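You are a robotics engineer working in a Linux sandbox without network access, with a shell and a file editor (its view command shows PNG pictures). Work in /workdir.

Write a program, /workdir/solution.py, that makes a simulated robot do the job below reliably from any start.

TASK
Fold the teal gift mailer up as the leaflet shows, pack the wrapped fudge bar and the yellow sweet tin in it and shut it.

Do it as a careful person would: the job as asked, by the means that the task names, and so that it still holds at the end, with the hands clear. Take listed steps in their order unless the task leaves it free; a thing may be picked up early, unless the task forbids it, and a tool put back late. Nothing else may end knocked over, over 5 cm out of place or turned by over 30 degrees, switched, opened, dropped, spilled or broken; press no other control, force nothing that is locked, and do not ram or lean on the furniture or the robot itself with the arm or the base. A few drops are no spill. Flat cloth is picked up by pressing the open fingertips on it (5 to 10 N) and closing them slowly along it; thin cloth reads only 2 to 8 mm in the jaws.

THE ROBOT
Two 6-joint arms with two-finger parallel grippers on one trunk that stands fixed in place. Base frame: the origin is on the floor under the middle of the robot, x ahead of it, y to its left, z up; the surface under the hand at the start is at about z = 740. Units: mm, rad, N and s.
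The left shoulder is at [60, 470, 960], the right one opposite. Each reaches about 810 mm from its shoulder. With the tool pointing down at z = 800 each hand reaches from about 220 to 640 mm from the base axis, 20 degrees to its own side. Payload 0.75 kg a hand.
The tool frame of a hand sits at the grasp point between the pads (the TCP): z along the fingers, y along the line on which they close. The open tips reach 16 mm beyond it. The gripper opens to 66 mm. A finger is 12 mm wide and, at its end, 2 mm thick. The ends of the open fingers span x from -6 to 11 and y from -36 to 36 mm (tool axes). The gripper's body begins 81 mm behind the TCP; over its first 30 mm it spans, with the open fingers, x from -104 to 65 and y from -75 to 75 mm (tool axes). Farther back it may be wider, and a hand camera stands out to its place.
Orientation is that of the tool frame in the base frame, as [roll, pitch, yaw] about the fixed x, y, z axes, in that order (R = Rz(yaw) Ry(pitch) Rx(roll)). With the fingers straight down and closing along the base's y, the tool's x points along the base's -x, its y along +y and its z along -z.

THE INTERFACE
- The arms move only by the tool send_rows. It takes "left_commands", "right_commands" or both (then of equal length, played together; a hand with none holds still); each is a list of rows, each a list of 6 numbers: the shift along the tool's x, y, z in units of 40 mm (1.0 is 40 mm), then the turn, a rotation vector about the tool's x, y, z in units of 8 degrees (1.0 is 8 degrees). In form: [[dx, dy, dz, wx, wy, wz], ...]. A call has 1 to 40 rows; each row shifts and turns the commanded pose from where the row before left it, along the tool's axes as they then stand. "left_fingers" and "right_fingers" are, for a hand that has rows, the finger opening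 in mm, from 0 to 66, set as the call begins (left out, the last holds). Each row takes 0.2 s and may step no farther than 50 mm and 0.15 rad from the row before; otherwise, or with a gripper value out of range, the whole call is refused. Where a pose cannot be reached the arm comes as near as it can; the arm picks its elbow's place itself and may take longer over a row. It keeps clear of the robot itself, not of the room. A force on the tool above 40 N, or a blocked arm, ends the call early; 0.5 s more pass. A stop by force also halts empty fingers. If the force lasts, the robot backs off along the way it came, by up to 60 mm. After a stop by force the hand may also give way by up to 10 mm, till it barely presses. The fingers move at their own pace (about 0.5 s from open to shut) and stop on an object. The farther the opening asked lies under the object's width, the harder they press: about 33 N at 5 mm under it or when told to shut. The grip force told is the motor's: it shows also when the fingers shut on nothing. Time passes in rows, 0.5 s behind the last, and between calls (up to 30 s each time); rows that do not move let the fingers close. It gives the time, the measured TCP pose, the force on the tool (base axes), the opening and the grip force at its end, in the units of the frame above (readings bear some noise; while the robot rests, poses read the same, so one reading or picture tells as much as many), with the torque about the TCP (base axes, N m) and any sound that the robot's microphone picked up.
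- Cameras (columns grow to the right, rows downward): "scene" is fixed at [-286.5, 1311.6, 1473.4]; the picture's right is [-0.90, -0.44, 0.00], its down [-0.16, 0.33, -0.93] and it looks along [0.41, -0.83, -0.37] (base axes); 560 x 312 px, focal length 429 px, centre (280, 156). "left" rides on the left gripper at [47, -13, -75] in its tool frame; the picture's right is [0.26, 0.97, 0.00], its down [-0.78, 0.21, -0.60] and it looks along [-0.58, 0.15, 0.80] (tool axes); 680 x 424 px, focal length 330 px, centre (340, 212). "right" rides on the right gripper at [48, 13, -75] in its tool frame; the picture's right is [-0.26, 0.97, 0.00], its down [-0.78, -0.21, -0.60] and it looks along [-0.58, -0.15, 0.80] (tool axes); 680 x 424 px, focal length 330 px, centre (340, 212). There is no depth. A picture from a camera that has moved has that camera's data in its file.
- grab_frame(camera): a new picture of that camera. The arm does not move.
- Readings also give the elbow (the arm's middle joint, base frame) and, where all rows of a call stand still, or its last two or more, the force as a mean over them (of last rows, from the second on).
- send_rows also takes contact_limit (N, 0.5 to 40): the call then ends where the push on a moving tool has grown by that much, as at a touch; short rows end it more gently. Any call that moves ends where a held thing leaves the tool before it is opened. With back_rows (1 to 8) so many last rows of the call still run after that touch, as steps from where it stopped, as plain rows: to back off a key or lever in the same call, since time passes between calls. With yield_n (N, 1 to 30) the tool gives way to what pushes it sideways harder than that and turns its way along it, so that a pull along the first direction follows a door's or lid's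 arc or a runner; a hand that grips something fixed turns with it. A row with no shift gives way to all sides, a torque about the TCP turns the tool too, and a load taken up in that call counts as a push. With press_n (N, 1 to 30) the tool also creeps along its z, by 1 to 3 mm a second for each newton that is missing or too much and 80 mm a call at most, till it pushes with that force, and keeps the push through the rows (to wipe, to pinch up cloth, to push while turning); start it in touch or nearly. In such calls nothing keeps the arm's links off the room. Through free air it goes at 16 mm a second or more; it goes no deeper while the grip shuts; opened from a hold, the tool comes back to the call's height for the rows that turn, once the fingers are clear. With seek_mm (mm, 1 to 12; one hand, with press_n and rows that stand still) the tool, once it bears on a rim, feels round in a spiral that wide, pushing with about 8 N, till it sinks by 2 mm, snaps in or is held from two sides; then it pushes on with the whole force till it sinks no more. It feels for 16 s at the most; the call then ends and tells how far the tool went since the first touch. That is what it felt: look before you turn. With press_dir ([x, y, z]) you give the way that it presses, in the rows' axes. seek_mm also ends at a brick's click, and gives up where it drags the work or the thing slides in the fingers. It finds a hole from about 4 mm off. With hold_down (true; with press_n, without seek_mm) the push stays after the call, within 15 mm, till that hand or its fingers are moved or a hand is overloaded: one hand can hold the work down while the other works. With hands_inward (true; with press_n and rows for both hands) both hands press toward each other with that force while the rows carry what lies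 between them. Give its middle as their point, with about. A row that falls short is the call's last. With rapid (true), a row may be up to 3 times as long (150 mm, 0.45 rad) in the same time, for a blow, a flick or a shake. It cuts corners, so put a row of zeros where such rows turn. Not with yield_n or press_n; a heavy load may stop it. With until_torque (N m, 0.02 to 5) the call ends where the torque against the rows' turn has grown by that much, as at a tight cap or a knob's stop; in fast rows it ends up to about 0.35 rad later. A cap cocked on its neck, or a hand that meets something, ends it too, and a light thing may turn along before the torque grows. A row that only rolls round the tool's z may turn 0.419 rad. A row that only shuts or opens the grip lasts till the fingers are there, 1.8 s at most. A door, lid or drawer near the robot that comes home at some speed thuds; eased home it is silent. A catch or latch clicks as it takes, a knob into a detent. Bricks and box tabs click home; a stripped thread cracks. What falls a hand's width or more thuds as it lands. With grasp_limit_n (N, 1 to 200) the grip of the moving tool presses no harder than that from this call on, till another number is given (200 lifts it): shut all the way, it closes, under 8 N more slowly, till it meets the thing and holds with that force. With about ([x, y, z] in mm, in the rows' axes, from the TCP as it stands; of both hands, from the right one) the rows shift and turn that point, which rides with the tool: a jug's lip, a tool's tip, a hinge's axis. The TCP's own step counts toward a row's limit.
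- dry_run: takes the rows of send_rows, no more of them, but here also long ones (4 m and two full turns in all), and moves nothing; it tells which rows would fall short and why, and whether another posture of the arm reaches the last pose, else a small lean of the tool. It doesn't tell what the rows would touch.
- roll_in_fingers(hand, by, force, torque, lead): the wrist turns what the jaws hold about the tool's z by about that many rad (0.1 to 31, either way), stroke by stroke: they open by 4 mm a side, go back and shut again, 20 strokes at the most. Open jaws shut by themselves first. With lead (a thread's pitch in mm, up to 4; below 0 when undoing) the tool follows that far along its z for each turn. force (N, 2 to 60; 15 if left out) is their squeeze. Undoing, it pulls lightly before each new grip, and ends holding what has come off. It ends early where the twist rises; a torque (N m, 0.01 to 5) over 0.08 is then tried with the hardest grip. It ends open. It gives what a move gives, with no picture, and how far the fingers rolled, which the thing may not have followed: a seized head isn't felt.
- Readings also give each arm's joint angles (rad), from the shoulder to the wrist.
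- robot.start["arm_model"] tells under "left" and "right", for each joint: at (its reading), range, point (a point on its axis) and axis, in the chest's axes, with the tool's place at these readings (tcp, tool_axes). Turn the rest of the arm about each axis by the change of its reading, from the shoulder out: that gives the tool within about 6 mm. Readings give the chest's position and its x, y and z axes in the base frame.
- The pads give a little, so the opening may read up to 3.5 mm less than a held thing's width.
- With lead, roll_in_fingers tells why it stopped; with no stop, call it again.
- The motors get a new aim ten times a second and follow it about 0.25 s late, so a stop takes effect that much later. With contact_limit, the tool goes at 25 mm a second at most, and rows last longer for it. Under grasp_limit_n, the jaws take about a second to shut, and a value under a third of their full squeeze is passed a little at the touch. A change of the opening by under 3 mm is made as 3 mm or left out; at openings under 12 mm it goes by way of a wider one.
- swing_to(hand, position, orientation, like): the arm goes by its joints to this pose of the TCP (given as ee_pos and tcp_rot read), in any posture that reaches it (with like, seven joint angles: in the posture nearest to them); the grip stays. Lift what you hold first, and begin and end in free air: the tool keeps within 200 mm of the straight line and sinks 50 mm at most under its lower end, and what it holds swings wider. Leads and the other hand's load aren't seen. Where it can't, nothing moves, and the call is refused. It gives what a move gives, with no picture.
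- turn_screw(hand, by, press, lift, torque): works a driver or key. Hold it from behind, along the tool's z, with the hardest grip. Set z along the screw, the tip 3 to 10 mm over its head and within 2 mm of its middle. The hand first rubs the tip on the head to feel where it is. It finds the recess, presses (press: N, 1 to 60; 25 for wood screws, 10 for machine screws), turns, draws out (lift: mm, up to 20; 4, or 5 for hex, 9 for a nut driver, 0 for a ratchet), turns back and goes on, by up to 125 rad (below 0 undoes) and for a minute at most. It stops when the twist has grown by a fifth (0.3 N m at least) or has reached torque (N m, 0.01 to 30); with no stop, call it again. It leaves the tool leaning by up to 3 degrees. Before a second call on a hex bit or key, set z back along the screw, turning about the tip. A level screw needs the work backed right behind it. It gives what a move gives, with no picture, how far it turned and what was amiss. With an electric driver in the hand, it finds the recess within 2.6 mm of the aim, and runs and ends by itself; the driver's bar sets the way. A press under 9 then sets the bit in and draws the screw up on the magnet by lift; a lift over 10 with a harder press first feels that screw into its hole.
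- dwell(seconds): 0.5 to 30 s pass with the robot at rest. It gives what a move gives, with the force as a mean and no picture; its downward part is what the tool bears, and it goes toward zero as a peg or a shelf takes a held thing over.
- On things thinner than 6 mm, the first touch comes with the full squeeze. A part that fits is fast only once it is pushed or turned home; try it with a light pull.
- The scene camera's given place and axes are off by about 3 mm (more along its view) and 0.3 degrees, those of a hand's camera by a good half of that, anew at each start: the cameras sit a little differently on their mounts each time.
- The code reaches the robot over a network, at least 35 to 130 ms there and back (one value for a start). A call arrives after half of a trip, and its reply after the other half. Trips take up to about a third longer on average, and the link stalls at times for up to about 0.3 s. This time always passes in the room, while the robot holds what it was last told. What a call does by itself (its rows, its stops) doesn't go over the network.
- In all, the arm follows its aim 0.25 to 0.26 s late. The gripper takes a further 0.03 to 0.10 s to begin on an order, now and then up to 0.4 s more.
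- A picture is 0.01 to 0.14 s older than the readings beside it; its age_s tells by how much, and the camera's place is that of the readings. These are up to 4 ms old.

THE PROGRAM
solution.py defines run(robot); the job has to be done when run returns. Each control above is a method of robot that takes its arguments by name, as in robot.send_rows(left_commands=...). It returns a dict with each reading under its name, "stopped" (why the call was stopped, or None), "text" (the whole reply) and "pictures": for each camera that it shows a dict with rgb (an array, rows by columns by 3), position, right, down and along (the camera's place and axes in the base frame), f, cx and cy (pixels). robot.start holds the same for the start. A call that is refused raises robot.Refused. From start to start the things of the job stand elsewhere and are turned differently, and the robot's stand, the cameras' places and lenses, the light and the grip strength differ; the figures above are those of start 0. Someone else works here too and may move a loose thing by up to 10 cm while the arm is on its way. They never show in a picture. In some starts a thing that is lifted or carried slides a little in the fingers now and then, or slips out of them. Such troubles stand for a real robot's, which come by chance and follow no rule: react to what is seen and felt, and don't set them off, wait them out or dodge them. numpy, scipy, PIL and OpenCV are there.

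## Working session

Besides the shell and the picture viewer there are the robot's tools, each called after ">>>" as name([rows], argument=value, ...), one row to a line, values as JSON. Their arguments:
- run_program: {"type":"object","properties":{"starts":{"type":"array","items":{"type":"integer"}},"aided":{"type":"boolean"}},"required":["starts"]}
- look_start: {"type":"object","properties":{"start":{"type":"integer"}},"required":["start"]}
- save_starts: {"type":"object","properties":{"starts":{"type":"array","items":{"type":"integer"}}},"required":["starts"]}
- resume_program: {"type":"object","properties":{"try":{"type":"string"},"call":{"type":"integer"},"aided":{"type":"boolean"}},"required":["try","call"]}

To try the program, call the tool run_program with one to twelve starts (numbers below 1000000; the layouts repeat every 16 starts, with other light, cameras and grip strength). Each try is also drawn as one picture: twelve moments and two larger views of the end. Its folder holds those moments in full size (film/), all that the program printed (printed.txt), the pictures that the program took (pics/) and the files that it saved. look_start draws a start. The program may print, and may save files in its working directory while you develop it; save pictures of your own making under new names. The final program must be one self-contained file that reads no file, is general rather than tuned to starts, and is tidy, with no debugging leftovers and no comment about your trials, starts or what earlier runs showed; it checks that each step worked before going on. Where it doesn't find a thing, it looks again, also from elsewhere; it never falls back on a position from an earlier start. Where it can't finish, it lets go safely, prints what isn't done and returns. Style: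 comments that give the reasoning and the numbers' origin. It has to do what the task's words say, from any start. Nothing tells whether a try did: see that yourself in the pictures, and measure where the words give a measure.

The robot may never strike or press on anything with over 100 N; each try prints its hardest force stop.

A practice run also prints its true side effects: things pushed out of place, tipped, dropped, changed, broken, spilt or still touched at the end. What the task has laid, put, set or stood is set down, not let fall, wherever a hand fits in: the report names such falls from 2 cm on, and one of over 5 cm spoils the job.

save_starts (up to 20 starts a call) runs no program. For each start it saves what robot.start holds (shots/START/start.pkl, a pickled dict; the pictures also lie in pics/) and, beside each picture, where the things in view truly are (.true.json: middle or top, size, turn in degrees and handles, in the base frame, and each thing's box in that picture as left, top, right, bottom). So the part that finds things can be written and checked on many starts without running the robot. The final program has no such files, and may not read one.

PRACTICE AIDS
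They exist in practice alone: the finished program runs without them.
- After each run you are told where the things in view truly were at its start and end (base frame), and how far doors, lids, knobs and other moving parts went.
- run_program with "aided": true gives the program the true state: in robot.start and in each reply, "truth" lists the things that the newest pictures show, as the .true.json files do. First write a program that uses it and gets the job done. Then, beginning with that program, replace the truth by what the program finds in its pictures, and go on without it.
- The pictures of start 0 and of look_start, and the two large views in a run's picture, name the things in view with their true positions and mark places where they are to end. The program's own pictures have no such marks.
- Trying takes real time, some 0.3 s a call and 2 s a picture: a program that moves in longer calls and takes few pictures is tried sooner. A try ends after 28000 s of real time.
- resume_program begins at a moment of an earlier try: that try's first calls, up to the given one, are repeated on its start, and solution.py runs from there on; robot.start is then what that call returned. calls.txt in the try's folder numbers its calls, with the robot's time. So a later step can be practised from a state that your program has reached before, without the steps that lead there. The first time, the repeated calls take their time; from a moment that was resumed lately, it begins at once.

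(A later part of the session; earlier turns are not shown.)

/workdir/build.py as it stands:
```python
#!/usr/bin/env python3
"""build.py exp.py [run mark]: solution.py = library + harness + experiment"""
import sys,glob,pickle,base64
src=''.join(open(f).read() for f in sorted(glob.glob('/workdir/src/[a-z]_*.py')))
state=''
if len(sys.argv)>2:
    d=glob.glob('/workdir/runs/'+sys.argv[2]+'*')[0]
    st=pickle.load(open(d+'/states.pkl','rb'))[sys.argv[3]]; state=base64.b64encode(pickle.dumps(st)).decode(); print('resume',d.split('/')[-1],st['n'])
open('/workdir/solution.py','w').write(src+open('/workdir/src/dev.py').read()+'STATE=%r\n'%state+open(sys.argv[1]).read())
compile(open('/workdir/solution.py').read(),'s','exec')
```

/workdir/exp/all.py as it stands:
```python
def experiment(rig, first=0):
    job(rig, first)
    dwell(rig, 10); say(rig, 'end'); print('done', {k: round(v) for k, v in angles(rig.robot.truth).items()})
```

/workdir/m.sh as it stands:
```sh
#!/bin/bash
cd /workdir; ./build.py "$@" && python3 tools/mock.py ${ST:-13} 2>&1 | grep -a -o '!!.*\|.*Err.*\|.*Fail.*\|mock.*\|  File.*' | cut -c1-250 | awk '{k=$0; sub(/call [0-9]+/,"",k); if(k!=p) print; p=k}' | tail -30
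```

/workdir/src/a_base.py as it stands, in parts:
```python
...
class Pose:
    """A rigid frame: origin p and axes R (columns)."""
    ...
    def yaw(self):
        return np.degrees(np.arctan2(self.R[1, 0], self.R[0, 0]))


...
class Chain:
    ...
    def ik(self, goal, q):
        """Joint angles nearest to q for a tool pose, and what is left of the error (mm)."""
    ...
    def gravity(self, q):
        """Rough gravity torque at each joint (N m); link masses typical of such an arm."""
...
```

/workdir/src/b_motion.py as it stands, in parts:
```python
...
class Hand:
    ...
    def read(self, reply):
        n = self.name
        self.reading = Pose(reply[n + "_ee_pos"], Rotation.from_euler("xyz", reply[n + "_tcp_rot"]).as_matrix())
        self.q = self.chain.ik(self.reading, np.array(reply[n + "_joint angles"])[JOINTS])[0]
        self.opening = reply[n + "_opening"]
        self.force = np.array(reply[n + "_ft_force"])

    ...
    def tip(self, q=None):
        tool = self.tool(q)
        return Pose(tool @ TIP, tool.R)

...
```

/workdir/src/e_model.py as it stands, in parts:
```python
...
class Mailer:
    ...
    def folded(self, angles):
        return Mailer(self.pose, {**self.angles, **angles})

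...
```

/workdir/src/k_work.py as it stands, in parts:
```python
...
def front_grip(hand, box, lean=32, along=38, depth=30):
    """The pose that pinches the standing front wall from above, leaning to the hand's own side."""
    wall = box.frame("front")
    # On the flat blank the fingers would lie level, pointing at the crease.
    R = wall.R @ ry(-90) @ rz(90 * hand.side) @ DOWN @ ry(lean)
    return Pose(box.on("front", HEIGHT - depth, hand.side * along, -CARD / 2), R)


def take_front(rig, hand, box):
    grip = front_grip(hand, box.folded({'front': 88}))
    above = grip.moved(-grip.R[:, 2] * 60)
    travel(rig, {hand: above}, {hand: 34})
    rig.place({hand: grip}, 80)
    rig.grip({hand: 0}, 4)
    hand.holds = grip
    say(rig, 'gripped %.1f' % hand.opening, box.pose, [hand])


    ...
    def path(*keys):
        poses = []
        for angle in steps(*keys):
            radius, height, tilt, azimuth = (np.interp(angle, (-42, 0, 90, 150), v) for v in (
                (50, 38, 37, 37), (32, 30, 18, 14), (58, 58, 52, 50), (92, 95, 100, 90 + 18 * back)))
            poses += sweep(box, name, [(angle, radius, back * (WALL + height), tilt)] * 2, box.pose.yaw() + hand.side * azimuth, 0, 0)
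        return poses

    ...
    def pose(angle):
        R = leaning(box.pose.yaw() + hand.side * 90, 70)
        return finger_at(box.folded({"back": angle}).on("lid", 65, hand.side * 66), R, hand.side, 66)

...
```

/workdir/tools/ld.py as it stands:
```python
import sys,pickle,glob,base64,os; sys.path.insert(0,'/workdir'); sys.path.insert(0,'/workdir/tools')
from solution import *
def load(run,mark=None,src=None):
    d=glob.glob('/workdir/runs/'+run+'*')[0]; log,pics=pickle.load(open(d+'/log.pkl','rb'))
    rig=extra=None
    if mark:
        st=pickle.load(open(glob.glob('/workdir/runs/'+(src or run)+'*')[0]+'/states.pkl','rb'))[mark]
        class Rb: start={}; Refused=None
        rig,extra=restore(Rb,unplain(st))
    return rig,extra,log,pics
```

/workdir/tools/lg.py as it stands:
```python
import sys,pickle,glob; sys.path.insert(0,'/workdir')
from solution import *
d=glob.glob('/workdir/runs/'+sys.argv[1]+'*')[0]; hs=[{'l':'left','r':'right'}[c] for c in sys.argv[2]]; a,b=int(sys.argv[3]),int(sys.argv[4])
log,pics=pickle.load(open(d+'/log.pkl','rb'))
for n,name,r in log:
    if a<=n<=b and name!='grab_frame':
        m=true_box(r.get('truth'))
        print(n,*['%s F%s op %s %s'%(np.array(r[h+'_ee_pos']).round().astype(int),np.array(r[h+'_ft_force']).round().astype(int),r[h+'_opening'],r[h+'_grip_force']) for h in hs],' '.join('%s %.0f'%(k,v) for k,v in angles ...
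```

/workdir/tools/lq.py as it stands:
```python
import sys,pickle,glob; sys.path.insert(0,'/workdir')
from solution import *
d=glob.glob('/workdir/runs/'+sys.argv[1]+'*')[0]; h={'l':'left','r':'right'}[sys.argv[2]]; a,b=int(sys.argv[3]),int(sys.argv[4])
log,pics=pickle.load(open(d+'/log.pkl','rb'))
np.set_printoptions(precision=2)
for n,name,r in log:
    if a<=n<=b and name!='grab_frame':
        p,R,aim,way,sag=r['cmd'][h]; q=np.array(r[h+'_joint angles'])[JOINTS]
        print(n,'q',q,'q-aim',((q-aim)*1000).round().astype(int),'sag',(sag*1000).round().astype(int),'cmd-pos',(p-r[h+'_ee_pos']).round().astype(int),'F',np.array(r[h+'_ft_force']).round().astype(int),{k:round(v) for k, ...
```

```bash
cd /workdir; grep -n -A22 "^def front_grip" runs/033_start13/solution.py | cut -c1-170; tail -12 runs/033_start13/printed.txt; grep -n -A22 "^def front_grip" runs/036_start13/solution.py | head -8
```

```text
1018:def front_grip(hand, box, lean=25, along=40, depth=35):
1019-    """The pose that pinches the standing front wall from above, leaning to the hand's own side."""
1020-    wall = box.frame("front")
1021-    # On the flat blank the fingers would lie level, pointing at the crease.
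1022-    R = wall.R @ ry(-90) @ rz(90 * hand.side) @ DOWN @ ry(lean)
1023-    return Pose(box.on("front", HEIGHT - depth, hand.side * along, -CARD / 2), R)
1024-
1025-
1026-def take_front(rig, hand, box, lean=25):
1027-    grip = front_grip(hand, box, lean)
1028-    above = grip.moved(-grip.R[:, 2] * 60)
1029-    travel(rig, {hand: above}, {hand: 34})
1030-    rig.place({hand: grip}, 80)
1031-    rig.grip({hand: 0}, 4)
1032-    return box.pose.inv() @ grip
1033-
1034-
1035-def drop_front(rig, hand):
1036-    rig.grip({hand: 30}, 3)
1037-    rig.move({hand: hand.goal().moved(-hand.goal().R[:, 2] * 60)}, 100, free=True)
1038-
1039-
1040-def turn_box(rig, hand, box, goal):
163 (10, 45, 45, 60) l[16 77  3] e[-16 -14  31] r[-86  50  34] e[-3 -2 -2] | FW 12 BW 84 LID 1 lBE -9 rBE -9 | 423,-37,70
164 (30, 47, 45, 60) l[16 77  3] e[-16 -14  31] r[-82  50  47] e[-2 -1 -5] | FW 26 BW 84 LID 1 lBE -9 rBE -9 | 423,-37,70
165 (60, 48, 45, 60) l[17 77  3] e[-15 -14  31] r[-71  49  61] e[-8 -3 -9] | FW 45 BW 84 LID 1 TF 15 lBE -9 | 424,-36,71
166 (90, 48, 45, 55) l[17 77  3] e[-15 -14  31] r[-43  50  72] e[-5 -3 -5] | FW 84 BW 84 LID 1 TF 15 lBE -9 | 424,-35,71
167 short 10 r[-5 48 59] e[-3 -6 -2] l[17 77  3] e[-15 -14  31] | FW 134 BW 84 LID 1 TF 15 lBE -9 | 424,-35,71
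168 short 1 r[ 2 46 55] e[-3 -8  1] l[18 77  3] e[-14 -15  31] | FW 142 BW 83 LID 1 TF 15 lFE -14 lBE -9 rFE -14 | 426,-33,72
171 front r[-80  49 148] e[ 0 -3 -2] | FW 80 BW 83 LID 1 TF 15 lFE -6 lBE -9 rFE -6 | 426,-32,72
mark front 171
175 gripped r[-58 -40  26] e[ 0  0 -1] | FW 80 BW 83 LID 1 lFE -6 lBE -9 rFE -6 rBE -9 | 426,-32,72
1.8
179 turned r[-58 -41  26] e[ 0 -1  0] | FW 80 BW 80 LID 1 lO 1 lFE -6 lBE -9 rFE -6 rBE -9 | 395,-26,-1 tilt 1
mark turned 180
1021:def front_grip(hand, box, lean=25, along=40, depth=35):
1022-    """The pose that pinches the standing front wall from above, leaning to the hand's own side."""
1023-    wall = box.frame("front")
1024-    # On the flat blank the fingers would lie level, pointing at the crease.
1025-    R = wall.R @ ry(-90) @ rz(90 * hand.side) @ DOWN @ ry(lean)
1026-    return Pose(box.on("front", HEIGHT - depth, hand.side * along, -CARD / 2), R)
1027-
1028-
```

```bash
cd /workdir; python3 - <<'E'
def edit(f,*pairs):
    s=open('/workdir/src/'+f).read()
    for a,b in pairs:
        assert a in s,(f,a)
        s=s.replace(a,b)
    open('/workdir/src/'+f,'w').write(s)
edit('k_work.py',("    grip = front_grip(hand, box.folded({'front': 88}))\n","    grip = front_grip(hand, box.folded({'front': 88}), 32 if abs(box.pose.yaw()) < 30 else 12)\n"))
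E
time ./m.sh exp/all.py; python3 tools/mock.py 13 | grep -a seen | wc -l
```

```text
!! call 103 {'hands': 13}
!! call 105 {'hands': 14}
!! call 121 {'left d405 platform': 9}
mock time 845 s, 409 calls
0
real	1m0.390s
user	1m0.318s
sys	0m0.083s
```

>>> run_program(starts=[13,0,10], aided=true)

```text
start 13: the program ran to its end; ended at 45 s after 22 calls; force stops 0; side effects: none; picture: runs/050_start13/film.png
truly, at the start (base frame, mm): teal gift mailer middle [327.0, -157.0, 741.0], turned -77.0 degrees; wrapped fudge bar middle [303.0, 149.0, 749.0], turned 3.0 degrees; teal gift mailer inside top [331.0, -156.0, 743.0], turned -77.0 degrees; yellow sweet tin middle [497.0, 104.0, 749.0], turned 19.0 degrees; teal gift mailer left inner wall middle [285.0, 24.0, 741.0], turned to 0.0 degrees (shut 90.0, open 0.0); teal gift mailer left wall top middle [293.0, -8.0, 741.0], turned to 0.0 degrees (shut 90.0, open 0.0); teal gift mailer left back ear middle [383.0, -33.0, 741.0], turned to 0.0 degrees (shut 90.0, open 0.0); teal gift mailer left outer wall middle [300.0, -41.0, 741.0], turned to -0.0 degrees (shut 90.0, open 0.0); teal gift mailer right outer wall middle [354.0, -273.0, 741.0], turned to -0.0 degrees (shut 90.0, open 0.0); teal gift mailer right wall top middle [361.0, -306.0, 741.0], turned to 0.0 degrees (shut 90.0, open 0.0); teal gift mailer right back ear middle [432.0, -244.0, 741.0], turned to 0.0 degrees (shut 90.0, open 0.0); teal gift mailer right inner wall middle [369.0, -338.0, 741.0], turned to 0.0 degrees (shut 90.0, open 0.0); teal gift mailer left lid wing middle [467.0, -23.0, 741.0], turned to 0.0 degrees (shut 90.0, open 0.0); teal gift mailer right front ear middle [271.0, -281.0, 741.0], turned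 to -0.0 degrees (shut 90.0, open 0.0); teal gift mailer back wall middle [409.0, -138.0, 741.0], turned to -0.0 degrees (shut 90.0, open 0.0); teal gift mailer left front ear middle [222.0, -70.0, 741.0], turned to -0.0 degrees (shut 90.0, open 0.0)
truly, at the end (base frame, mm): teal gift mailer middle [327.0, -157.0, 741.0], turned -77.0 degrees; wrapped fudge bar middle [303.0, 149.0, 749.0], turned 3.0 degrees; teal gift mailer inside top [331.0, -156.0, 743.0], turned -77.0 degrees; yellow sweet tin middle [497.0, 104.0, 749.0], turned 19.0 degrees; teal gift mailer left front ear middle [222.0, -70.0, 741.0], turned to -0.0 degrees (shut 90.0, open 0.0); teal gift mailer left outer wall middle [300.0, -41.0, 741.0], turned to -0.0 degrees (shut 90.0, open 0.0); teal gift mailer front wall middle [245.0, -176.0, 741.0], turned to 0.0 degrees (shut 90.0, open 0.0); teal gift mailer left wall top middle [293.0, -8.0, 741.0], turned to 0.0 degrees (shut 90.0, open 0.0); teal gift mailer left inner wall middle [285.0, 24.0, 741.0], turned to 0.0 degrees (shut 90.0, open 0.0); teal gift mailer left back ear middle [383.0, -33.0, 741.0], turned to 0.0 degrees (shut 90.0, open 0.0); teal gift mailer back wall middle [409.0, -138.0, 741.0], turned to -0.0 degrees (shut 90.0, open 0.0); teal gift mailer right front ear middle [271.0, -281.0, 741.0], turned to -0.0 degrees (shut 90.0, open 0.0); teal gift mailer right outer wall middle [354.0, -273.0, 741.0], turned to -0.0 degrees (shut 90.0, open 0.0); teal gift mailer left lid wing middle [467.0, -23.0, 741.0], turned to 0.0 degrees (shut 90.0, open 0.0); teal gift mailer right back ear middle [432.0, -244.0, 741.0], turned to 0.0 degrees (shut 90.0, open 0.0); teal gift mailer lid middle [489.0, -120.0, 741.0], turned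 to -0.0 degrees (shut 90.0, open 0.0)
truly, parts that move: teal gift mailer left inner wall turns from 90 (shut) to 0 (open) degrees: 0 at the start, 0 to 0 on the way, 0 at the end; teal gift mailer left wall top turns from 90 (shut) to 0 (open) degrees: 0 at the start, 0 to 0 on the way, 0 at the end; teal gift mailer left back ear turns from 90 (shut) to 0 (open) degrees: 0 at the start, 0 to 0 on the way, 0 at the end; teal gift mailer left outer wall turns from 90 (shut) to 0 (open) degrees: -0 at the start, -0 to -0 on the way, -0 at the end; teal gift mailer right outer wall turns from 90 (shut) to 0 (open) degrees: -0 at the start, -0 to -0 on the way, -0 at the end; teal gift mailer right wall top turns from 90 (shut) to 0 (open) degrees: 0 at the start, 0 to 0 on the way, 0 at the end; teal gift mailer right back ear turns from 90 (shut) to 0 (open) degrees: 0 at the start, 0 to 0 on the way, 0 at the end; teal gift mailer right inner wall turns from 90 (shut) to 0 (open) degrees: 0 at the start, 0 to 0 on the way, 0 at the end
FAILED the left hand cannot reach [300. -90. 850.] [('experiment', 1970), ('job', 1814), ('survey', 681), ('move', 324), ('rows', 242)]

start 0: the program ran to its end; ended at 134 s after 74 calls; force stops 0; side effects: none; picture: runs/050_start0/film.png
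truly, at the start (base frame, mm): teal gift mailer middle [428.0, -168.0, 741.0], turned -125.0 degrees; wrapped fudge bar middle [351.0, 206.0, 749.0], turned 28.0 degrees; teal gift mailer inside top [431.0, -170.0, 743.0], turned -125.0 degrees; yellow sweet tin middle [446.0, 108.0, 749.0], turned 41.0 degrees; teal gift mailer right outer wall middle [359.0, -265.0, 741.0], turned to -0.0 degrees (shut 90.0, open 0.0); teal gift mailer right front ear middle [298.0, -209.0, 741.0], turned to -0.0 degrees (shut 90.0, open 0.0); teal gift mailer front wall middle [359.0, -120.0, 741.0], turned to 0.0 degrees (shut 90.0, open 0.0); teal gift mailer right wall top middle [339.0, -293.0, 741.0], turned to 0.0 degrees (shut 90.0, open 0.0); teal gift mailer right back ear middle [432.0, -304.0, 741.0], turned to 0.0 degrees (shut 90.0, open 0.0); teal gift mailer right inner wall middle [320.0, -320.0, 741.0], turned to 0.0 degrees (shut 90.0, open 0.0); teal gift mailer back wall middle [496.0, -217.0, 741.0], turned to -0.0 degrees (shut 90.0, open 0.0); teal gift mailer left front ear middle [423.0, -32.0, 741.0], turned to -0.0 degrees (shut 90.0, open 0.0); teal gift mailer left outer wall middle [497.0, -71.0, 741.0], turned to -0.0 degrees (shut 90.0, open 0.0); teal gift mailer right lid wing middle [506.0, -346.0, 741.0], turned to 0.0 degrees (shut 90.0, open 0.0); teal gift mailer lid middle [564.0, -264.0, 741.0], turned to -0.0 degrees (shut 90.0, open 0.0); teal gift mailer left back ear middle [558.0, -127.0, 741.0], turned to 0.0 degrees (shut 90.0, open 0.0)
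truly, at the end (base frame, mm): teal gift mailer middle [421.0, -69.0, 742.0], turned -126.0 degrees; wrapped fudge bar middle [289.0, 329.0, 749.0], turned 0.0 degrees; teal gift mailer inside top [424.0, -71.0, 743.0], turned -126.0 degrees; yellow sweet tin middle [289.0, 258.0, 749.0], turned 0.0 degrees; teal gift mailer right back ear middle [424.0, -205.0, 742.0], turned to 0.1 degrees (shut 90.0, open 0.0); teal gift mailer right outer wall middle [351.0, -165.0, 742.0], turned to 0.0 degrees (shut 90.0, open 0.0); teal gift mailer right inner wall middle [311.0, -219.0, 742.0], turned to 0.0 degrees (shut 90.0, open 0.0); teal gift mailer right lid wing middle [497.0, -247.0, 742.0], turned to 0.1 degrees (shut 90.0, open 0.0); teal gift mailer right front ear middle [290.0, -108.0, 742.0], turned to 0.0 degrees (shut 90.0, open 0.0); teal gift mailer back wall middle [489.0, -118.0, 742.0], turned to 0.0 degrees (shut 90.0, open 0.0); teal gift mailer lid middle [555.0, -167.0, 742.0], turned to -0.0 degrees (shut 90.0, open 0.0); teal gift mailer front wall middle [353.0, -19.0, 742.0], turned to 0.1 degrees (shut 90.0, open 0.0); teal gift mailer tuck flap middle [619.0, -213.0, 742.0], turned to 0.0 degrees (shut 90.0, open 0.0); teal gift mailer left back ear middle [551.0, -30.0, 742.0], turned to 0.0 degrees (shut 90.0, open 0.0); teal gift mailer left outer wall middle [491.0, 27.0, 742.0], turned to 0.0 degrees (shut 90.0, open 0.0); teal gift mailer left lid wing middle [614.0, -87.0, 742.0], turned to 0.0 degrees (shut 90.0, open 0.0)
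truly, parts that move: teal gift mailer right outer wall turns from 90 (shut) to 0 (open) degrees: -0 at the start, -0 to -0 on the way, 0 at the end; teal gift mailer right front ear turns from 90 (shut) to 0 (open) degrees: -0 at the start, -0 to -0 on the way, 0 at the end; teal gift mailer front wall turns from 90 (shut) to 0 (open) degrees: 0 at the start, 0 to 0.1 on the way, 0.1 at the end; teal gift mailer right wall top turns from 90 (shut) to 0 (open) degrees: 0 at the start, 0 to 0 on the way, -0 at the end; teal gift mailer right back ear turns from 90 (shut) to 0 (open) degrees: 0 at the start, 0 to 0.1 on the way, 0.1 at the end; teal gift mailer right inner wall turns from 90 (shut) to 0 (open) degrees: 0 at the start, 0 to 0 on the way, 0 at the end; teal gift mailer back wall turns from 90 (shut) to 0 (open) degrees: -0 at the start, -0 to -0 on the way, 0 at the end; teal gift mailer left front ear turns from 90 (shut) to 0 (open) degrees: -0 at the start, -0 to -0 on the way, 0 at the end
FAILED the left hand cannot reach [556. -36. 803.] [('<lambda>', 1790), ('to_site', 1727), ('slide', 1278), ('travel', 881), ('route', 824)]

start 10: the program ran to its end; ended at 241 s after 131 calls; force stops 0; side effects: giftbox is still touched; picture: runs/050_start10/film.png
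truly, at the start (base frame, mm): teal gift mailer middle [269.0, -87.0, 741.0], turned -93.0 degrees; wrapped fudge bar middle [333.0, 211.0, 749.0], turned 22.0 degrees; teal gift mailer inside top [273.0, -87.0, 743.0], turned -93.0 degrees; yellow sweet tin middle [429.0, 111.0, 749.0], turned 6.0 degrees; teal gift mailer right back ear middle [347.0, -199.0, 741.0], turned to 0.0 degrees (shut 90.0, open 0.0); teal gift mailer right outer wall middle [264.0, -206.0, 741.0], turned to -0.0 degrees (shut 90.0, open 0.0); teal gift mailer back wall middle [353.0, -91.0, 741.0], turned to -0.0 degrees (shut 90.0, open 0.0); teal gift mailer right wall top middle [262.0, -239.0, 741.0], turned to 0.0 degrees (shut 90.0, open 0.0); teal gift mailer right lid wing middle [431.0, -193.0, 741.0], turned to 0.0 degrees (shut 90.0, open 0.0); teal gift mailer right inner wall middle [261.0, -273.0, 741.0], turned to 0.0 degrees (shut 90.0, open 0.0); teal gift mailer lid middle [435.0, -94.0, 741.0], turned to -0.0 degrees (shut 90.0, open 0.0); teal gift mailer right front ear middle [182.0, -191.0, 741.0], turned to -0.0 degrees (shut 90.0, open 0.0); teal gift mailer front wall middle [185.0, -83.0, 741.0], turned to -0.0 degrees (shut 90.0, open 0.0); teal gift mailer left inner wall middle [277.0, 99.0, 741.0], turned to 0.0 degrees (shut 90.0, open 0.0); teal gift mailer left back ear middle [356.0, 18.0, 741.0], turned to 0.0 degrees (shut 90.0, open 0.0); teal gift mailer left outer wall middle [274.0, 32.0, 741.0], turned to -0.0 degrees (shut 90.0, open 0.0)
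truly, at the end (base frame, mm): teal gift mailer middle [425.0, -45.0, 741.0], turned -20.0 degrees; wrapped fudge bar middle [297.0, 323.0, 749.0], turned 0.0 degrees; teal gift mailer inside top [426.0, -41.0, 743.0], turned -20.0 degrees; yellow sweet tin middle [294.0, 255.0, 749.0], turned -1.0 degrees; teal gift mailer tuck flap middle [510.0, 185.0, 747.0], turned to 12.2 degrees (shut 90.0, open 0.0); teal gift mailer back wall middle [454.0, 34.0, 742.0], turned to 0.0 degrees (shut 90.0, open 0.0); teal gift mailer front wall middle [396.0, -123.0, 741.0], turned to 0.0 degrees (shut 90.0, open 0.0); teal gift mailer right outer wall middle [537.0, -86.0, 741.0], turned to 0.0 degrees (shut 90.0, open 0.0); teal gift mailer lid middle [483.0, 111.0, 742.0], turned to -0.0 degrees (shut 90.0, open 0.0); teal gift mailer left outer wall middle [313.0, -4.0, 741.0], turned to 0.0 degrees (shut 90.0, open 0.0); teal gift mailer right back ear middle [555.0, -5.0, 742.0], turned to 0.3 degrees (shut 90.0, open 0.0); teal gift mailer right front ear middle [498.0, -160.0, 742.0], turned to 0.0 degrees (shut 90.0, open 0.0); teal gift mailer left back ear middle [352.0, 70.0, 742.0], turned to 0.0 degrees (shut 90.0, open 0.0); teal gift mailer left front ear middle [295.0, -85.0, 742.0], turned to 0.1 degrees (shut 90.0, open 0.0); teal gift mailer right wall top middle [568.0, -98.0, 742.0], turned to 0.3 degrees (shut 90.0, open 0.0); teal gift mailer left lid wing middle [390.0, 146.0, 742.0], turned to 0.2 degrees (shut 90.0, open 0.0)
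truly, parts that move: teal gift mailer right back ear turns from 90 (shut) to 0 (open) degrees: 0 at the start, 0 to 0.3 on the way, 0.3 at the end; teal gift mailer right outer wall turns from 90 (shut) to 0 (open) degrees: -0 at the start, -0 to -0 on the way, 0 at the end; teal gift mailer back wall turns from 90 (shut) to 0 (open) degrees: -0 at the start, -0 to -0 on the way, 0 at the end; teal gift mailer right wall top turns from 90 (shut) to 0 (open) degrees: 0 at the start, 0 to 0.3 on the way, 0.3 at the end; teal gift mailer right lid wing turns from 90 (shut) to 0 (open) degrees: 0 at the start, 0 to 0.5 on the way, 0.5 at the end; teal gift mailer right inner wall turns from 90 (shut) to 0 (open) degrees: 0 at the start, 0 to 0 on the way, 0 at the end; teal gift mailer lid turns from 90 (shut) to 0 (open) degrees: -0 at the start, -0.1 to -0 on the way, -0 at the end; teal gift mailer right front ear turns from 90 (shut) to 0 (open) degrees: -0 at the start, -0.1 to 0.1 on the way, 0 at the end
FAILED a hand was held up on its way [('<lambda>', 1792), ('until', 1710), ('<lambda>', 1792), ('raise_back', 1337), ('place', 359)]
```

```bash
cd /workdir; for d in runs/050*; do echo $d; grep -a "seen\|spot\|FAIL\|gauge\|calib\|STOP\|==\|picked" $d/log.txt | cut -c1-150; done
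```

```text
runs/050_start0
calibration 14 [] 87
gauge [-2.2  1.3  0. ] -0.4
36 spot tin [442. 106.] 41 [-2.7  0.2] 1
36 spot fudge [348. 204.] 28 [-2.6 -0.3] 0
38 spot tin [442. 107.] 41 [-2.9  0.6] 0
38 spot fudge [348. 205.] 28 [-2.7  0.4] 0
41 spot fudge [348. 205.] 28 [-2. -0.] 0
44 picked fudge 36.5 |  | 428,-168,-35
50 spot tin [443. 107.] 40 [-1.7  0.6] -1
53 spot tin [443. 107.] 41 [-1.4  1. ] 0
56 picked tin 45.3 |  | 428,-168,-35
64 seen 1 0.000 x 424(-0) y -171(-1) yaw -36(+0)
74 seen 1 0.000 x 417(-1) y -71(-0) yaw -37(+0)
FAILED the left hand cannot reach [556. -36. 803.] [('<lambda>', 1790), ('to_site', 1727), ('slide', 1278), ('travel', 881), ('route', 824)]
runs/050_start10
calibration 13 [] 68
gauge [-3.5  0.   0. ] 0.7
35 spot tin [424. 115.] 7 [-0.6 -0.6] 0
35 spot fudge [327. 214.] 23 [ 0.3 -0.9] 0
37 spot tin [424. 116.] 8 [-0.5 -0.1] 1
37 spot fudge [327. 215.] 25 [-0.1 -0.1] 2
40 spot fudge [327. 214.] 20 [-0.  -0.7] -2
43 picked fudge 36.3 |  | 269,-87,-3
49 spot none
51 spot tin [423. 115.] 6 [-0.9 -0.8] -1
51 spot fudge [290. 325.] 1 [ 0.2 -1.4] 1
54 spot tin [424. 115.] 7 [-0.2 -1.4] 1
59 picked tin 45.2 |  | 269,-87,-3
67 seen 1 0.020 x 267(+0) y -84(-0) yaw -2(-0)
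76 seen 1 0.000 x 370(-0) y -46(+1) yaw -3(-0)
88 seen 1 0.000 x 420(-1) y -29(+1) yaw 57(-0)
101 seen 1 0.000 x 421(-1) y -28(+2) yaw 70(-0)
== bending the tuck flap
112 seen 1 0.000 x 422(-1) y -36(-1) yaw 71(+0) TF 1(+0)
== bending the tuck flap
125 seen 1 0.000 x 421(-1) y -40(-1) yaw 71(+0) TF 12(-0)
== raising the back wall
FAILED a hand was held up on its way [('<lambda>', 1792), ('until', 1710), ('<lambda>', 1792), ('raise_back', 1337), ('place', 359)]
runs/050_start13
FAILED the left hand cannot reach [300. -90. 850.] [('experiment', 1970), ('job', 1814), ('survey', 681), ('move', 324), ('rows', 242)]
```

```bash
cd /workdir; ls -l --time-style=full-iso runs/050*/log.txt runs/050*/solution.py | cut -c30-; tail -22 runs/050_start10/log.txt; python3 tools/lq.py 050_start10 l 126 131 TF;  python3 tools/lg.py 050_start10 lr 126 131
```

```text
4 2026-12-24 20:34:08.483352661 +0000 runs/050_start0/log.txt
4 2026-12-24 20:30:57.394578824 +0000 runs/050_start0/solution.py
9 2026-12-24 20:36:30.407742494 +0000 runs/050_start10/log.txt
4 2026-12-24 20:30:56.256362540 +0000 runs/050_start10/solution.py
6 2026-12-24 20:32:03.752882387 +0000 runs/050_start13/log.txt
4 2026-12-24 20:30:56.190793113 +0000 runs/050_start13/solution.py
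67 seen 1 0.020 x 267(+0) y -84(-0) yaw -2(-0)
72 slid r[29  3  5] e[-5  9  8] |  | 373,-52,-4
76 seen 1 0.000 x 370(-0) y -46(+1) yaw -3(-0)
83 slid l[ 91 113   2] e[ 5 -6  5] r[ -91 -112    5] e[ 1 -2  6] |  | 424,-35,56
88 seen 1 0.000 x 420(-1) y -29(+1) yaw 57(-0)
96 slid l[ 89 112   3] e[ 2 -8  7] r[ -90 -112    6] e[ 2 -3  8] |  | 426,-35,70
101 seen 1 0.000 x 421(-1) y -28(+2) yaw 70(-0)
mark 2 101
== bending the tuck flap
105 down l[238   1   0] e[ -6 -17  26] |  | 425,-34,70
107 curled 49.8 47.9 l[239   0  13] e[  5 -17  25] |  | 425,-34,70
109 free l[236  -4  69] e[ 0 -2 -1] |  | 425,-40,70
112 seen 1 0.000 x 422(-1) y -36(-1) yaw 71(+0) TF 1(+0)
== bending the tuck flap
118 down l[240   2  -2] e[ -4 -17  24] |  | 425,-40,70
120 curled 60.4 51.8 l[239   0  14] e[  5 -17  26] | TF 35 | 426,-40,70
122 free l[238  -4  71] e[ 0 -2  2] | TF 12 | 425,-45,70
125 seen 1 0.000 x 421(-1) y -40(-1) yaw 71(+0) TF 12(-0)
mark bending the tuck flap 125
mark 3 125
== raising the back wall
FAILED a hand was held up on its way [('<lambda>', 1792), ('until', 1710), ('<lambda>', 1792), ('raise_back', 1337), ('place', 359)]
126 q [ 0.15  0.73  1.61  1.28  1.09 -0.69] q-aim [ -9  -5  12  15   2 -15] sag [ -5  12  14   9   0 -13] cmd-pos [ 3  0 -2] F [-9  1  3] {'TF': 12}
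127 q [ 0.15  0.73  1.61  1.28  1.1  -0.69] q-aim [ -9  -5  10  15   4 -13] sag [ 2 16  3 -3 -2 -2] cmd-pos [ 3  1 -3] F [-8  1  3] {'TF': 12}
128 q [ 0.15  0.73  1.61  1.28  1.1  -0.69] q-aim [ -9  -3  10  15   4 -13] sag [ 2 16  3 -3 -2 -2] cmd-pos [ 2  1 -3] F [-7  1  3] {'TF': 12}
129 q [ 0.15  0.73  1.61  1.28  1.1  -0.69] q-aim [ -9  -3   9  15   4 -13] sag [ 2 16  3 -3 -2 -2] cmd-pos [ 2  1 -3] F [-7  0  2] {'TF': 12}
130 q [ 0.15  0.87  1.56  1.31  1.07 -0.77] q-aim [-7  6 -5  5  7  4] sag [ 2 16  3 -3 -2 -2] cmd-pos [ 1 -1 -3] F [-8  2  4] {'TF': 12}
131 q [ 0.17  0.86  1.56  1.3   1.06 -0.77] q-aim [12  2 -7 -7 -4  4] sag [ 7 12  8 -8 -8 -4] cmd-pos [0 1 7] F [ 9 -1 -6] {'TF': 12}
126 [518 228 833] F[-9  1  3] op 65.7 0.1 [ 296 -384 1044] F[2 1 1] op 65.7 0.1 TF 12 425,-45,70 t0
127 [519 227 834] F[-8  1  3] op 65.7 0.1 [441 -44 821] F[-7 -5  3] op 0.0 21.8 TF 12 425,-45,70 t0
128 [520 227 834] F[-7  1  3] op 65.7 0.1 [440 -46 765] F[-6 -4  4] op 0.0 20.9 TF 12 425,-45,70 t0
129 [520 227 834] F[-7  0  2] op 65.7 0.0 [440 -46 759] F[ 2  3 18] op 0.0 21.1 TF 12 425,-45,70 t0
130 [521 227 781] F[-8  2  4] op 65.7 0.0 [440 -46 759] F[ 2  4 19] op 0.0 21.4 TF 12 425,-45,70 t0
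131 [517 220 780] F[ 9 -1 -6] op 65.7 0.1 [440 -46 759] F[ 3  3 18] op 0.0 21.1 TF 12 425,-45,70 t0
```

```bash
cd /workdir; cat > tools/lag.py <<'E'
import sys; sys.path.insert(0,'/workdir/tools')
from ld import *
def data(run,name):
    rig,extra,log,pics=load(run,sys.argv[2] if len(sys.argv)>2 else '0'); h=getattr(rig,name); rows=[]; lastaim=None; lastq=None
    for n,nm,r in log:
        if nm!='send_rows': continue
        p,R,aim,way,sag=r['cmd'][name]; h.read(r)
        qc=h.chain.ik(Pose(p,R),h.q)[0]
        if lastaim is not None and np.abs(aim-lastaim).max()>1e-4 and np.linalg.norm(h.force)<16 and h.tip().p[2]>748:
            rows.append((n,(qc-h.q)*1000,way.copy(),h.chain.gravity(h.q),(aim-lastaim)*1000,(h.q-aim)*1000,np.linalg.norm(h.tip().p-h.tip(aim).p)))
        lastaim=aim
    return rows
if __name__=='__main__':
  for name in ('left','right'):
    rows=data(sys.argv[1],name); L=np.array([r[1] for r in rows]); W=np.array([r[2] for r in rows]); G=np.array([r[3] for r in rows]); D=np.array([r[4] for r in rows])
    print(name,len(rows),'tip err pct',np.percentile([r[6] for r in rows],[25,50,75,90]).round(1))
    for j in range(6):
        ok=np.abs(D[:,j])>30
        A=np.c_[np.ones(ok.sum()),G[ok,j],W[ok,j]]; c=np.linalg.lstsq(A,L[ok,j],rcond=None)[0]; res=L[ok,j]-A@c
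        print('  ',j,ok.sum(),c.round(1),'res',res.std().round(1),'load',G[:,j].mean().round(1),'err',np.array([r[5][j] for r in rows]).std().round(1))
E
python3 tools/lag.py 050_start10; python3 tools/lag.py 050_start0; python3 - <<'E'
import sys; sys.path.insert(0,'/workdir/tools'); sys.argv=['x','050_start10']
from lag import *
for r in data('050_start10','left')[-42:]: print(r[0],'lag',r[1].round().astype(int),'way',r[2].round().astype(int),'move',r[4].round().astype(int),round(r[6],1))
E
```

```text
left 37 tip err pct [1.5 2.2 3.5 5.5]
   0 21 [0.5 0.  4.1] res 2.9 load 0.0 err 3.5
   1 34 [25.1 -4.2 13.4] res 4.1 load 7.4 err 6.1
   2 25 [2.3 0.4 7.5] res 7.6 load 3.5 err 8.6
   3 27 [7.4 2.5 2.2] res 6.4 load -0.0 err 8.2
   4 32 [-5.1 -0.3  1.8] res 4.6 load 0.0 err 5.8
   5 30 [ -2.8 -71.8   4.7] res 5.7 load 0.0 err 8.1
right 27 tip err pct [1.6 2.6 3.6 4.5]
   0 16 [1.3 0.  2.8] res 3.1 load 0.0 err 4.5
   1 23 [16.5 -3.2 11.5] res 4.4 load 6.5 err 3.6
   2 16 [0.1 1.2 6.6] res 6.8 load 3.2 err 7.5
   3 22 [ 3.5 -0.2  3.7] res 8.1 load -0.1 err 10.5
   4 22 [-3.9 -5.5  3.2] res 4.4 load -0.0 err 5.2
   5 21 [  -3.6 -150.     7.1] res 7.0 load 0.0 err 9.5
left 14 tip err pct [ 2.8  3.3  5.3 10.8]
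   0 10 [0.1 0.  2.4] res 3.5 load 0.0 err 5.0
   1 13 [32.4 -5.5 13.4] res 5.8 load 7.2 err 9.8
   2 14 [-21.6   9.7   0.6] res 21.3 load 3.4 err 22.7
   3 9 [3.5 9.2 9. ] res 3.6 load 0.0 err 4.8
   4 14 [ -4.6 -26.7   0.5] res 9.5 load 0.0 err 10.0
   5 12 [   4.1 -254.5    6.2] res 10.0 load 0.0 err 10.1
right 16 tip err pct [2.8 3.2 4.  4.5]
   0 12 [-1.2  0.   4.6] res 4.2 load 0.0 err 5.7
   1 13 [19.4 -3.4 12. ] res 4.3 load 6.6 err 3.8
   2 11 [1.6 0.  5.4] res 6.0 load 3.4 err 7.0
   3 14 [1.  9.1 2.7] res 6.3 load -0.0 err 10.4
   4 15 [-4.1 -3.9 -0.1] res 3.7 load -0.1 err 6.6
   5 15 [-4.4  6.6  3.1] res 5.1 load 0.0 err 7.8
19 lag [ 7  4  5 10 -9 -5] way [ 1  1  1 -1 -1 -1] move [ 634  422  210 -938 -692 -557] 4.3
25 lag [ -2 -12  25  10  -7 -12] way [-1  1 -1  1 -1  1] move [ -30  162 -245  421   -3 1364] 2.5
27 lag [ -4 -25  21  16  -2  -3] way [-1  1  1  1 -1  1] move [ -43    5   74   71 -372 1107] 12.7
29 lag [  2 -29   5  15  -6  -4] way [ 1 -1  1 -1 -1  1] move [  648  -364   547 -1744  -662   668] 6.7
31 lag [  6 -28   7   9 -10  -9] way [ 1 -1  1 -1  1 -1] move [  137   -74   221  -692   240 -4315] 4.1
34 lag [ -5 -22   2  10  -4   1] way [-1 -1 -1  1  1  1] move [-629 -168 -284 1546 1002 2100] 4.7
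36 lag [ -4 -15  15   3  -4  -6] way [-1 -1  1 -1 -1 -1] move [ -71 -148  234  -40  -72  -88] 1.5
38 lag [-3 -9  9  3 -1  7] way [-1 -1  1 -1 -1  1] move [  -64   -25   533  -151 -1010   892] 1.2
44 lag [-6 -7 11 -5 -4 -1] way [-1 -1  1 -1 -1 -1] move [-202 -219  376    0 -157 -555] 2.1
47 lag [ -2 -13  -1  -4   0   5] way [-1 -1 -1 -1  1 -1] move [   0 -235  -33    0  268    0] 2.2
48 lag [ 3  6 -3 13 -4 -8] way [ 1  1 -1  1  1 -1] move [  300   511 -1312   115  1131  -210] 2.0
50 lag [  7 -15   9  11   3   4] way [ 1 -1  1  1  1  1] move [ 36 -96 177  76  77  45] 1.2
52 lag [  2   2  19   2 -12   3] way [-1  1  1 -1 -1  1] move [-121  213   83 -191 -785  485] 2.2
60 lag [ -2 -10  14   3  -5  -5] way [-1 -1  1 -1 -1 -1] move [ -25 -473  899    0 -426 -151] 0.7
63 lag [ -2 -12  -5  10   1 -16] way [-1 -1 -1 -1  1 -1] move [   0 -203  -30    0  234    0] 3.4
64 lag [  3  -7 -10   7  -1   1] way [ 1 -1 -1 -1  1  1] move [  55 -201 -546    0  748   55] 1.3
77 lag [-1  6 -5  3 -9 -3] way [-1  1 -1  1 -1 -1] move [  -79   738  -263   329  -836 -1521] 1.9
79 lag [  3   5   8   9 -11  -8] way [-1  1  0  1 -1 -1] move [   0  100    8   52 -102  -64] 3.3
84 lag [  2 -11  -7  13  -7   0] way [-1 -1 -1 -1  1  1] move [ -11 -166   -1 -225  132  233] 4.3
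85 lag [ -1 -11  -3   0  -6  10] way [-1 -1 -1 -1  1  1] move [ -91 -446 -284 -352 1119 1433] 1.1
89 lag [  0   6  14  18 -10 -14] way [-1  1  1  1 -1 -1] move [  -22   484   217   427 -1062 -1595] 1.5
91 lag [ 1  8  4  9 -7 -5] way [-1  1  0  1 -1 -1] move [   0  125    8  155 -117 -167] 1.6
97 lag [  1 -15  -9  20   3  -9] way [-1 -1 -1 -1  1  1] move [ -10 -164  -10 -225  136  235] 2.6
98 lag [ -2  -5 -15  -1   2   9] way [-1 -1 -1 -1  1  1] move [ -92 -449 -276 -352 1114 1431] 2.1
103 lag [ -6   5  -8   2  -4 -10] way [-1  1 -1  1 -1 -1] move [-291  773 -396   85 -388 -668] 3.6
104 lag [ -5   0  17  -2 -14   0] way [-1  1  1  1 -1 -1] move [   0   94   20    6 -114  -12] 1.1
108 lag [  7 -24  11   0 -10   3] way [ 1 -1 -1 -1  1 -1] move [  0 -37 -18 -34  10  -2] 7.0
109 lag [ -2 -37  14   1 -12   0] way [ 0 -1 -1  1  1 -1] move [ -1 -90 -16  -5  84 -48] 2.1
110 lag [ -8 -12  10  13  -2 -15] way [-1 -1  1  1 -1 -1] move [  -67  -786  1070   731  -744 -1288] 1.0
113 lag [-2  5 -6 -2 -6  5] way [-1  1 -1 -1  1  1] move [-177  595 -786 -135  382  903] 2.4
114 lag [  2   3  20  -1 -16  -1] way [-1  1  1  1 -1 -1] move [   0   93   20    5 -113  -11] 3.4
116 lag [ -7 -24  -5   4  -6  -6] way [-1 -1 -1  1  1  0] move [0 0 0 0 0 0] 2.2
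121 lag [  9 -21   9   0 -10   2] way [ 1 -1 -1 -1  1 -1] move [  0 -38 -19 -34  10  -2] 6.7
122 lag [ -5 -28  12  -1  -9   1] way [-1 -1 -1  1  1 -1] move [ -6 -90 -13  -3  85 -53] 2.8
123 lag [-11 -11  10  16  -2 -20] way [-1 -1  1  1 -1 -1] move [  -58  -792  1085   721  -762 -1266] 1.2
126 lag [ -2  11 -15   1   1   6] way [-1  1 -1  1  1  1] move [-550  585 -420 1035  379   75] 3.5
130 lag [  3   5  -5  -2  -9 -10] way [-1  1 -1  1 -1 -1] move [  0 122 -30  42 -27 -97] 3.2
```

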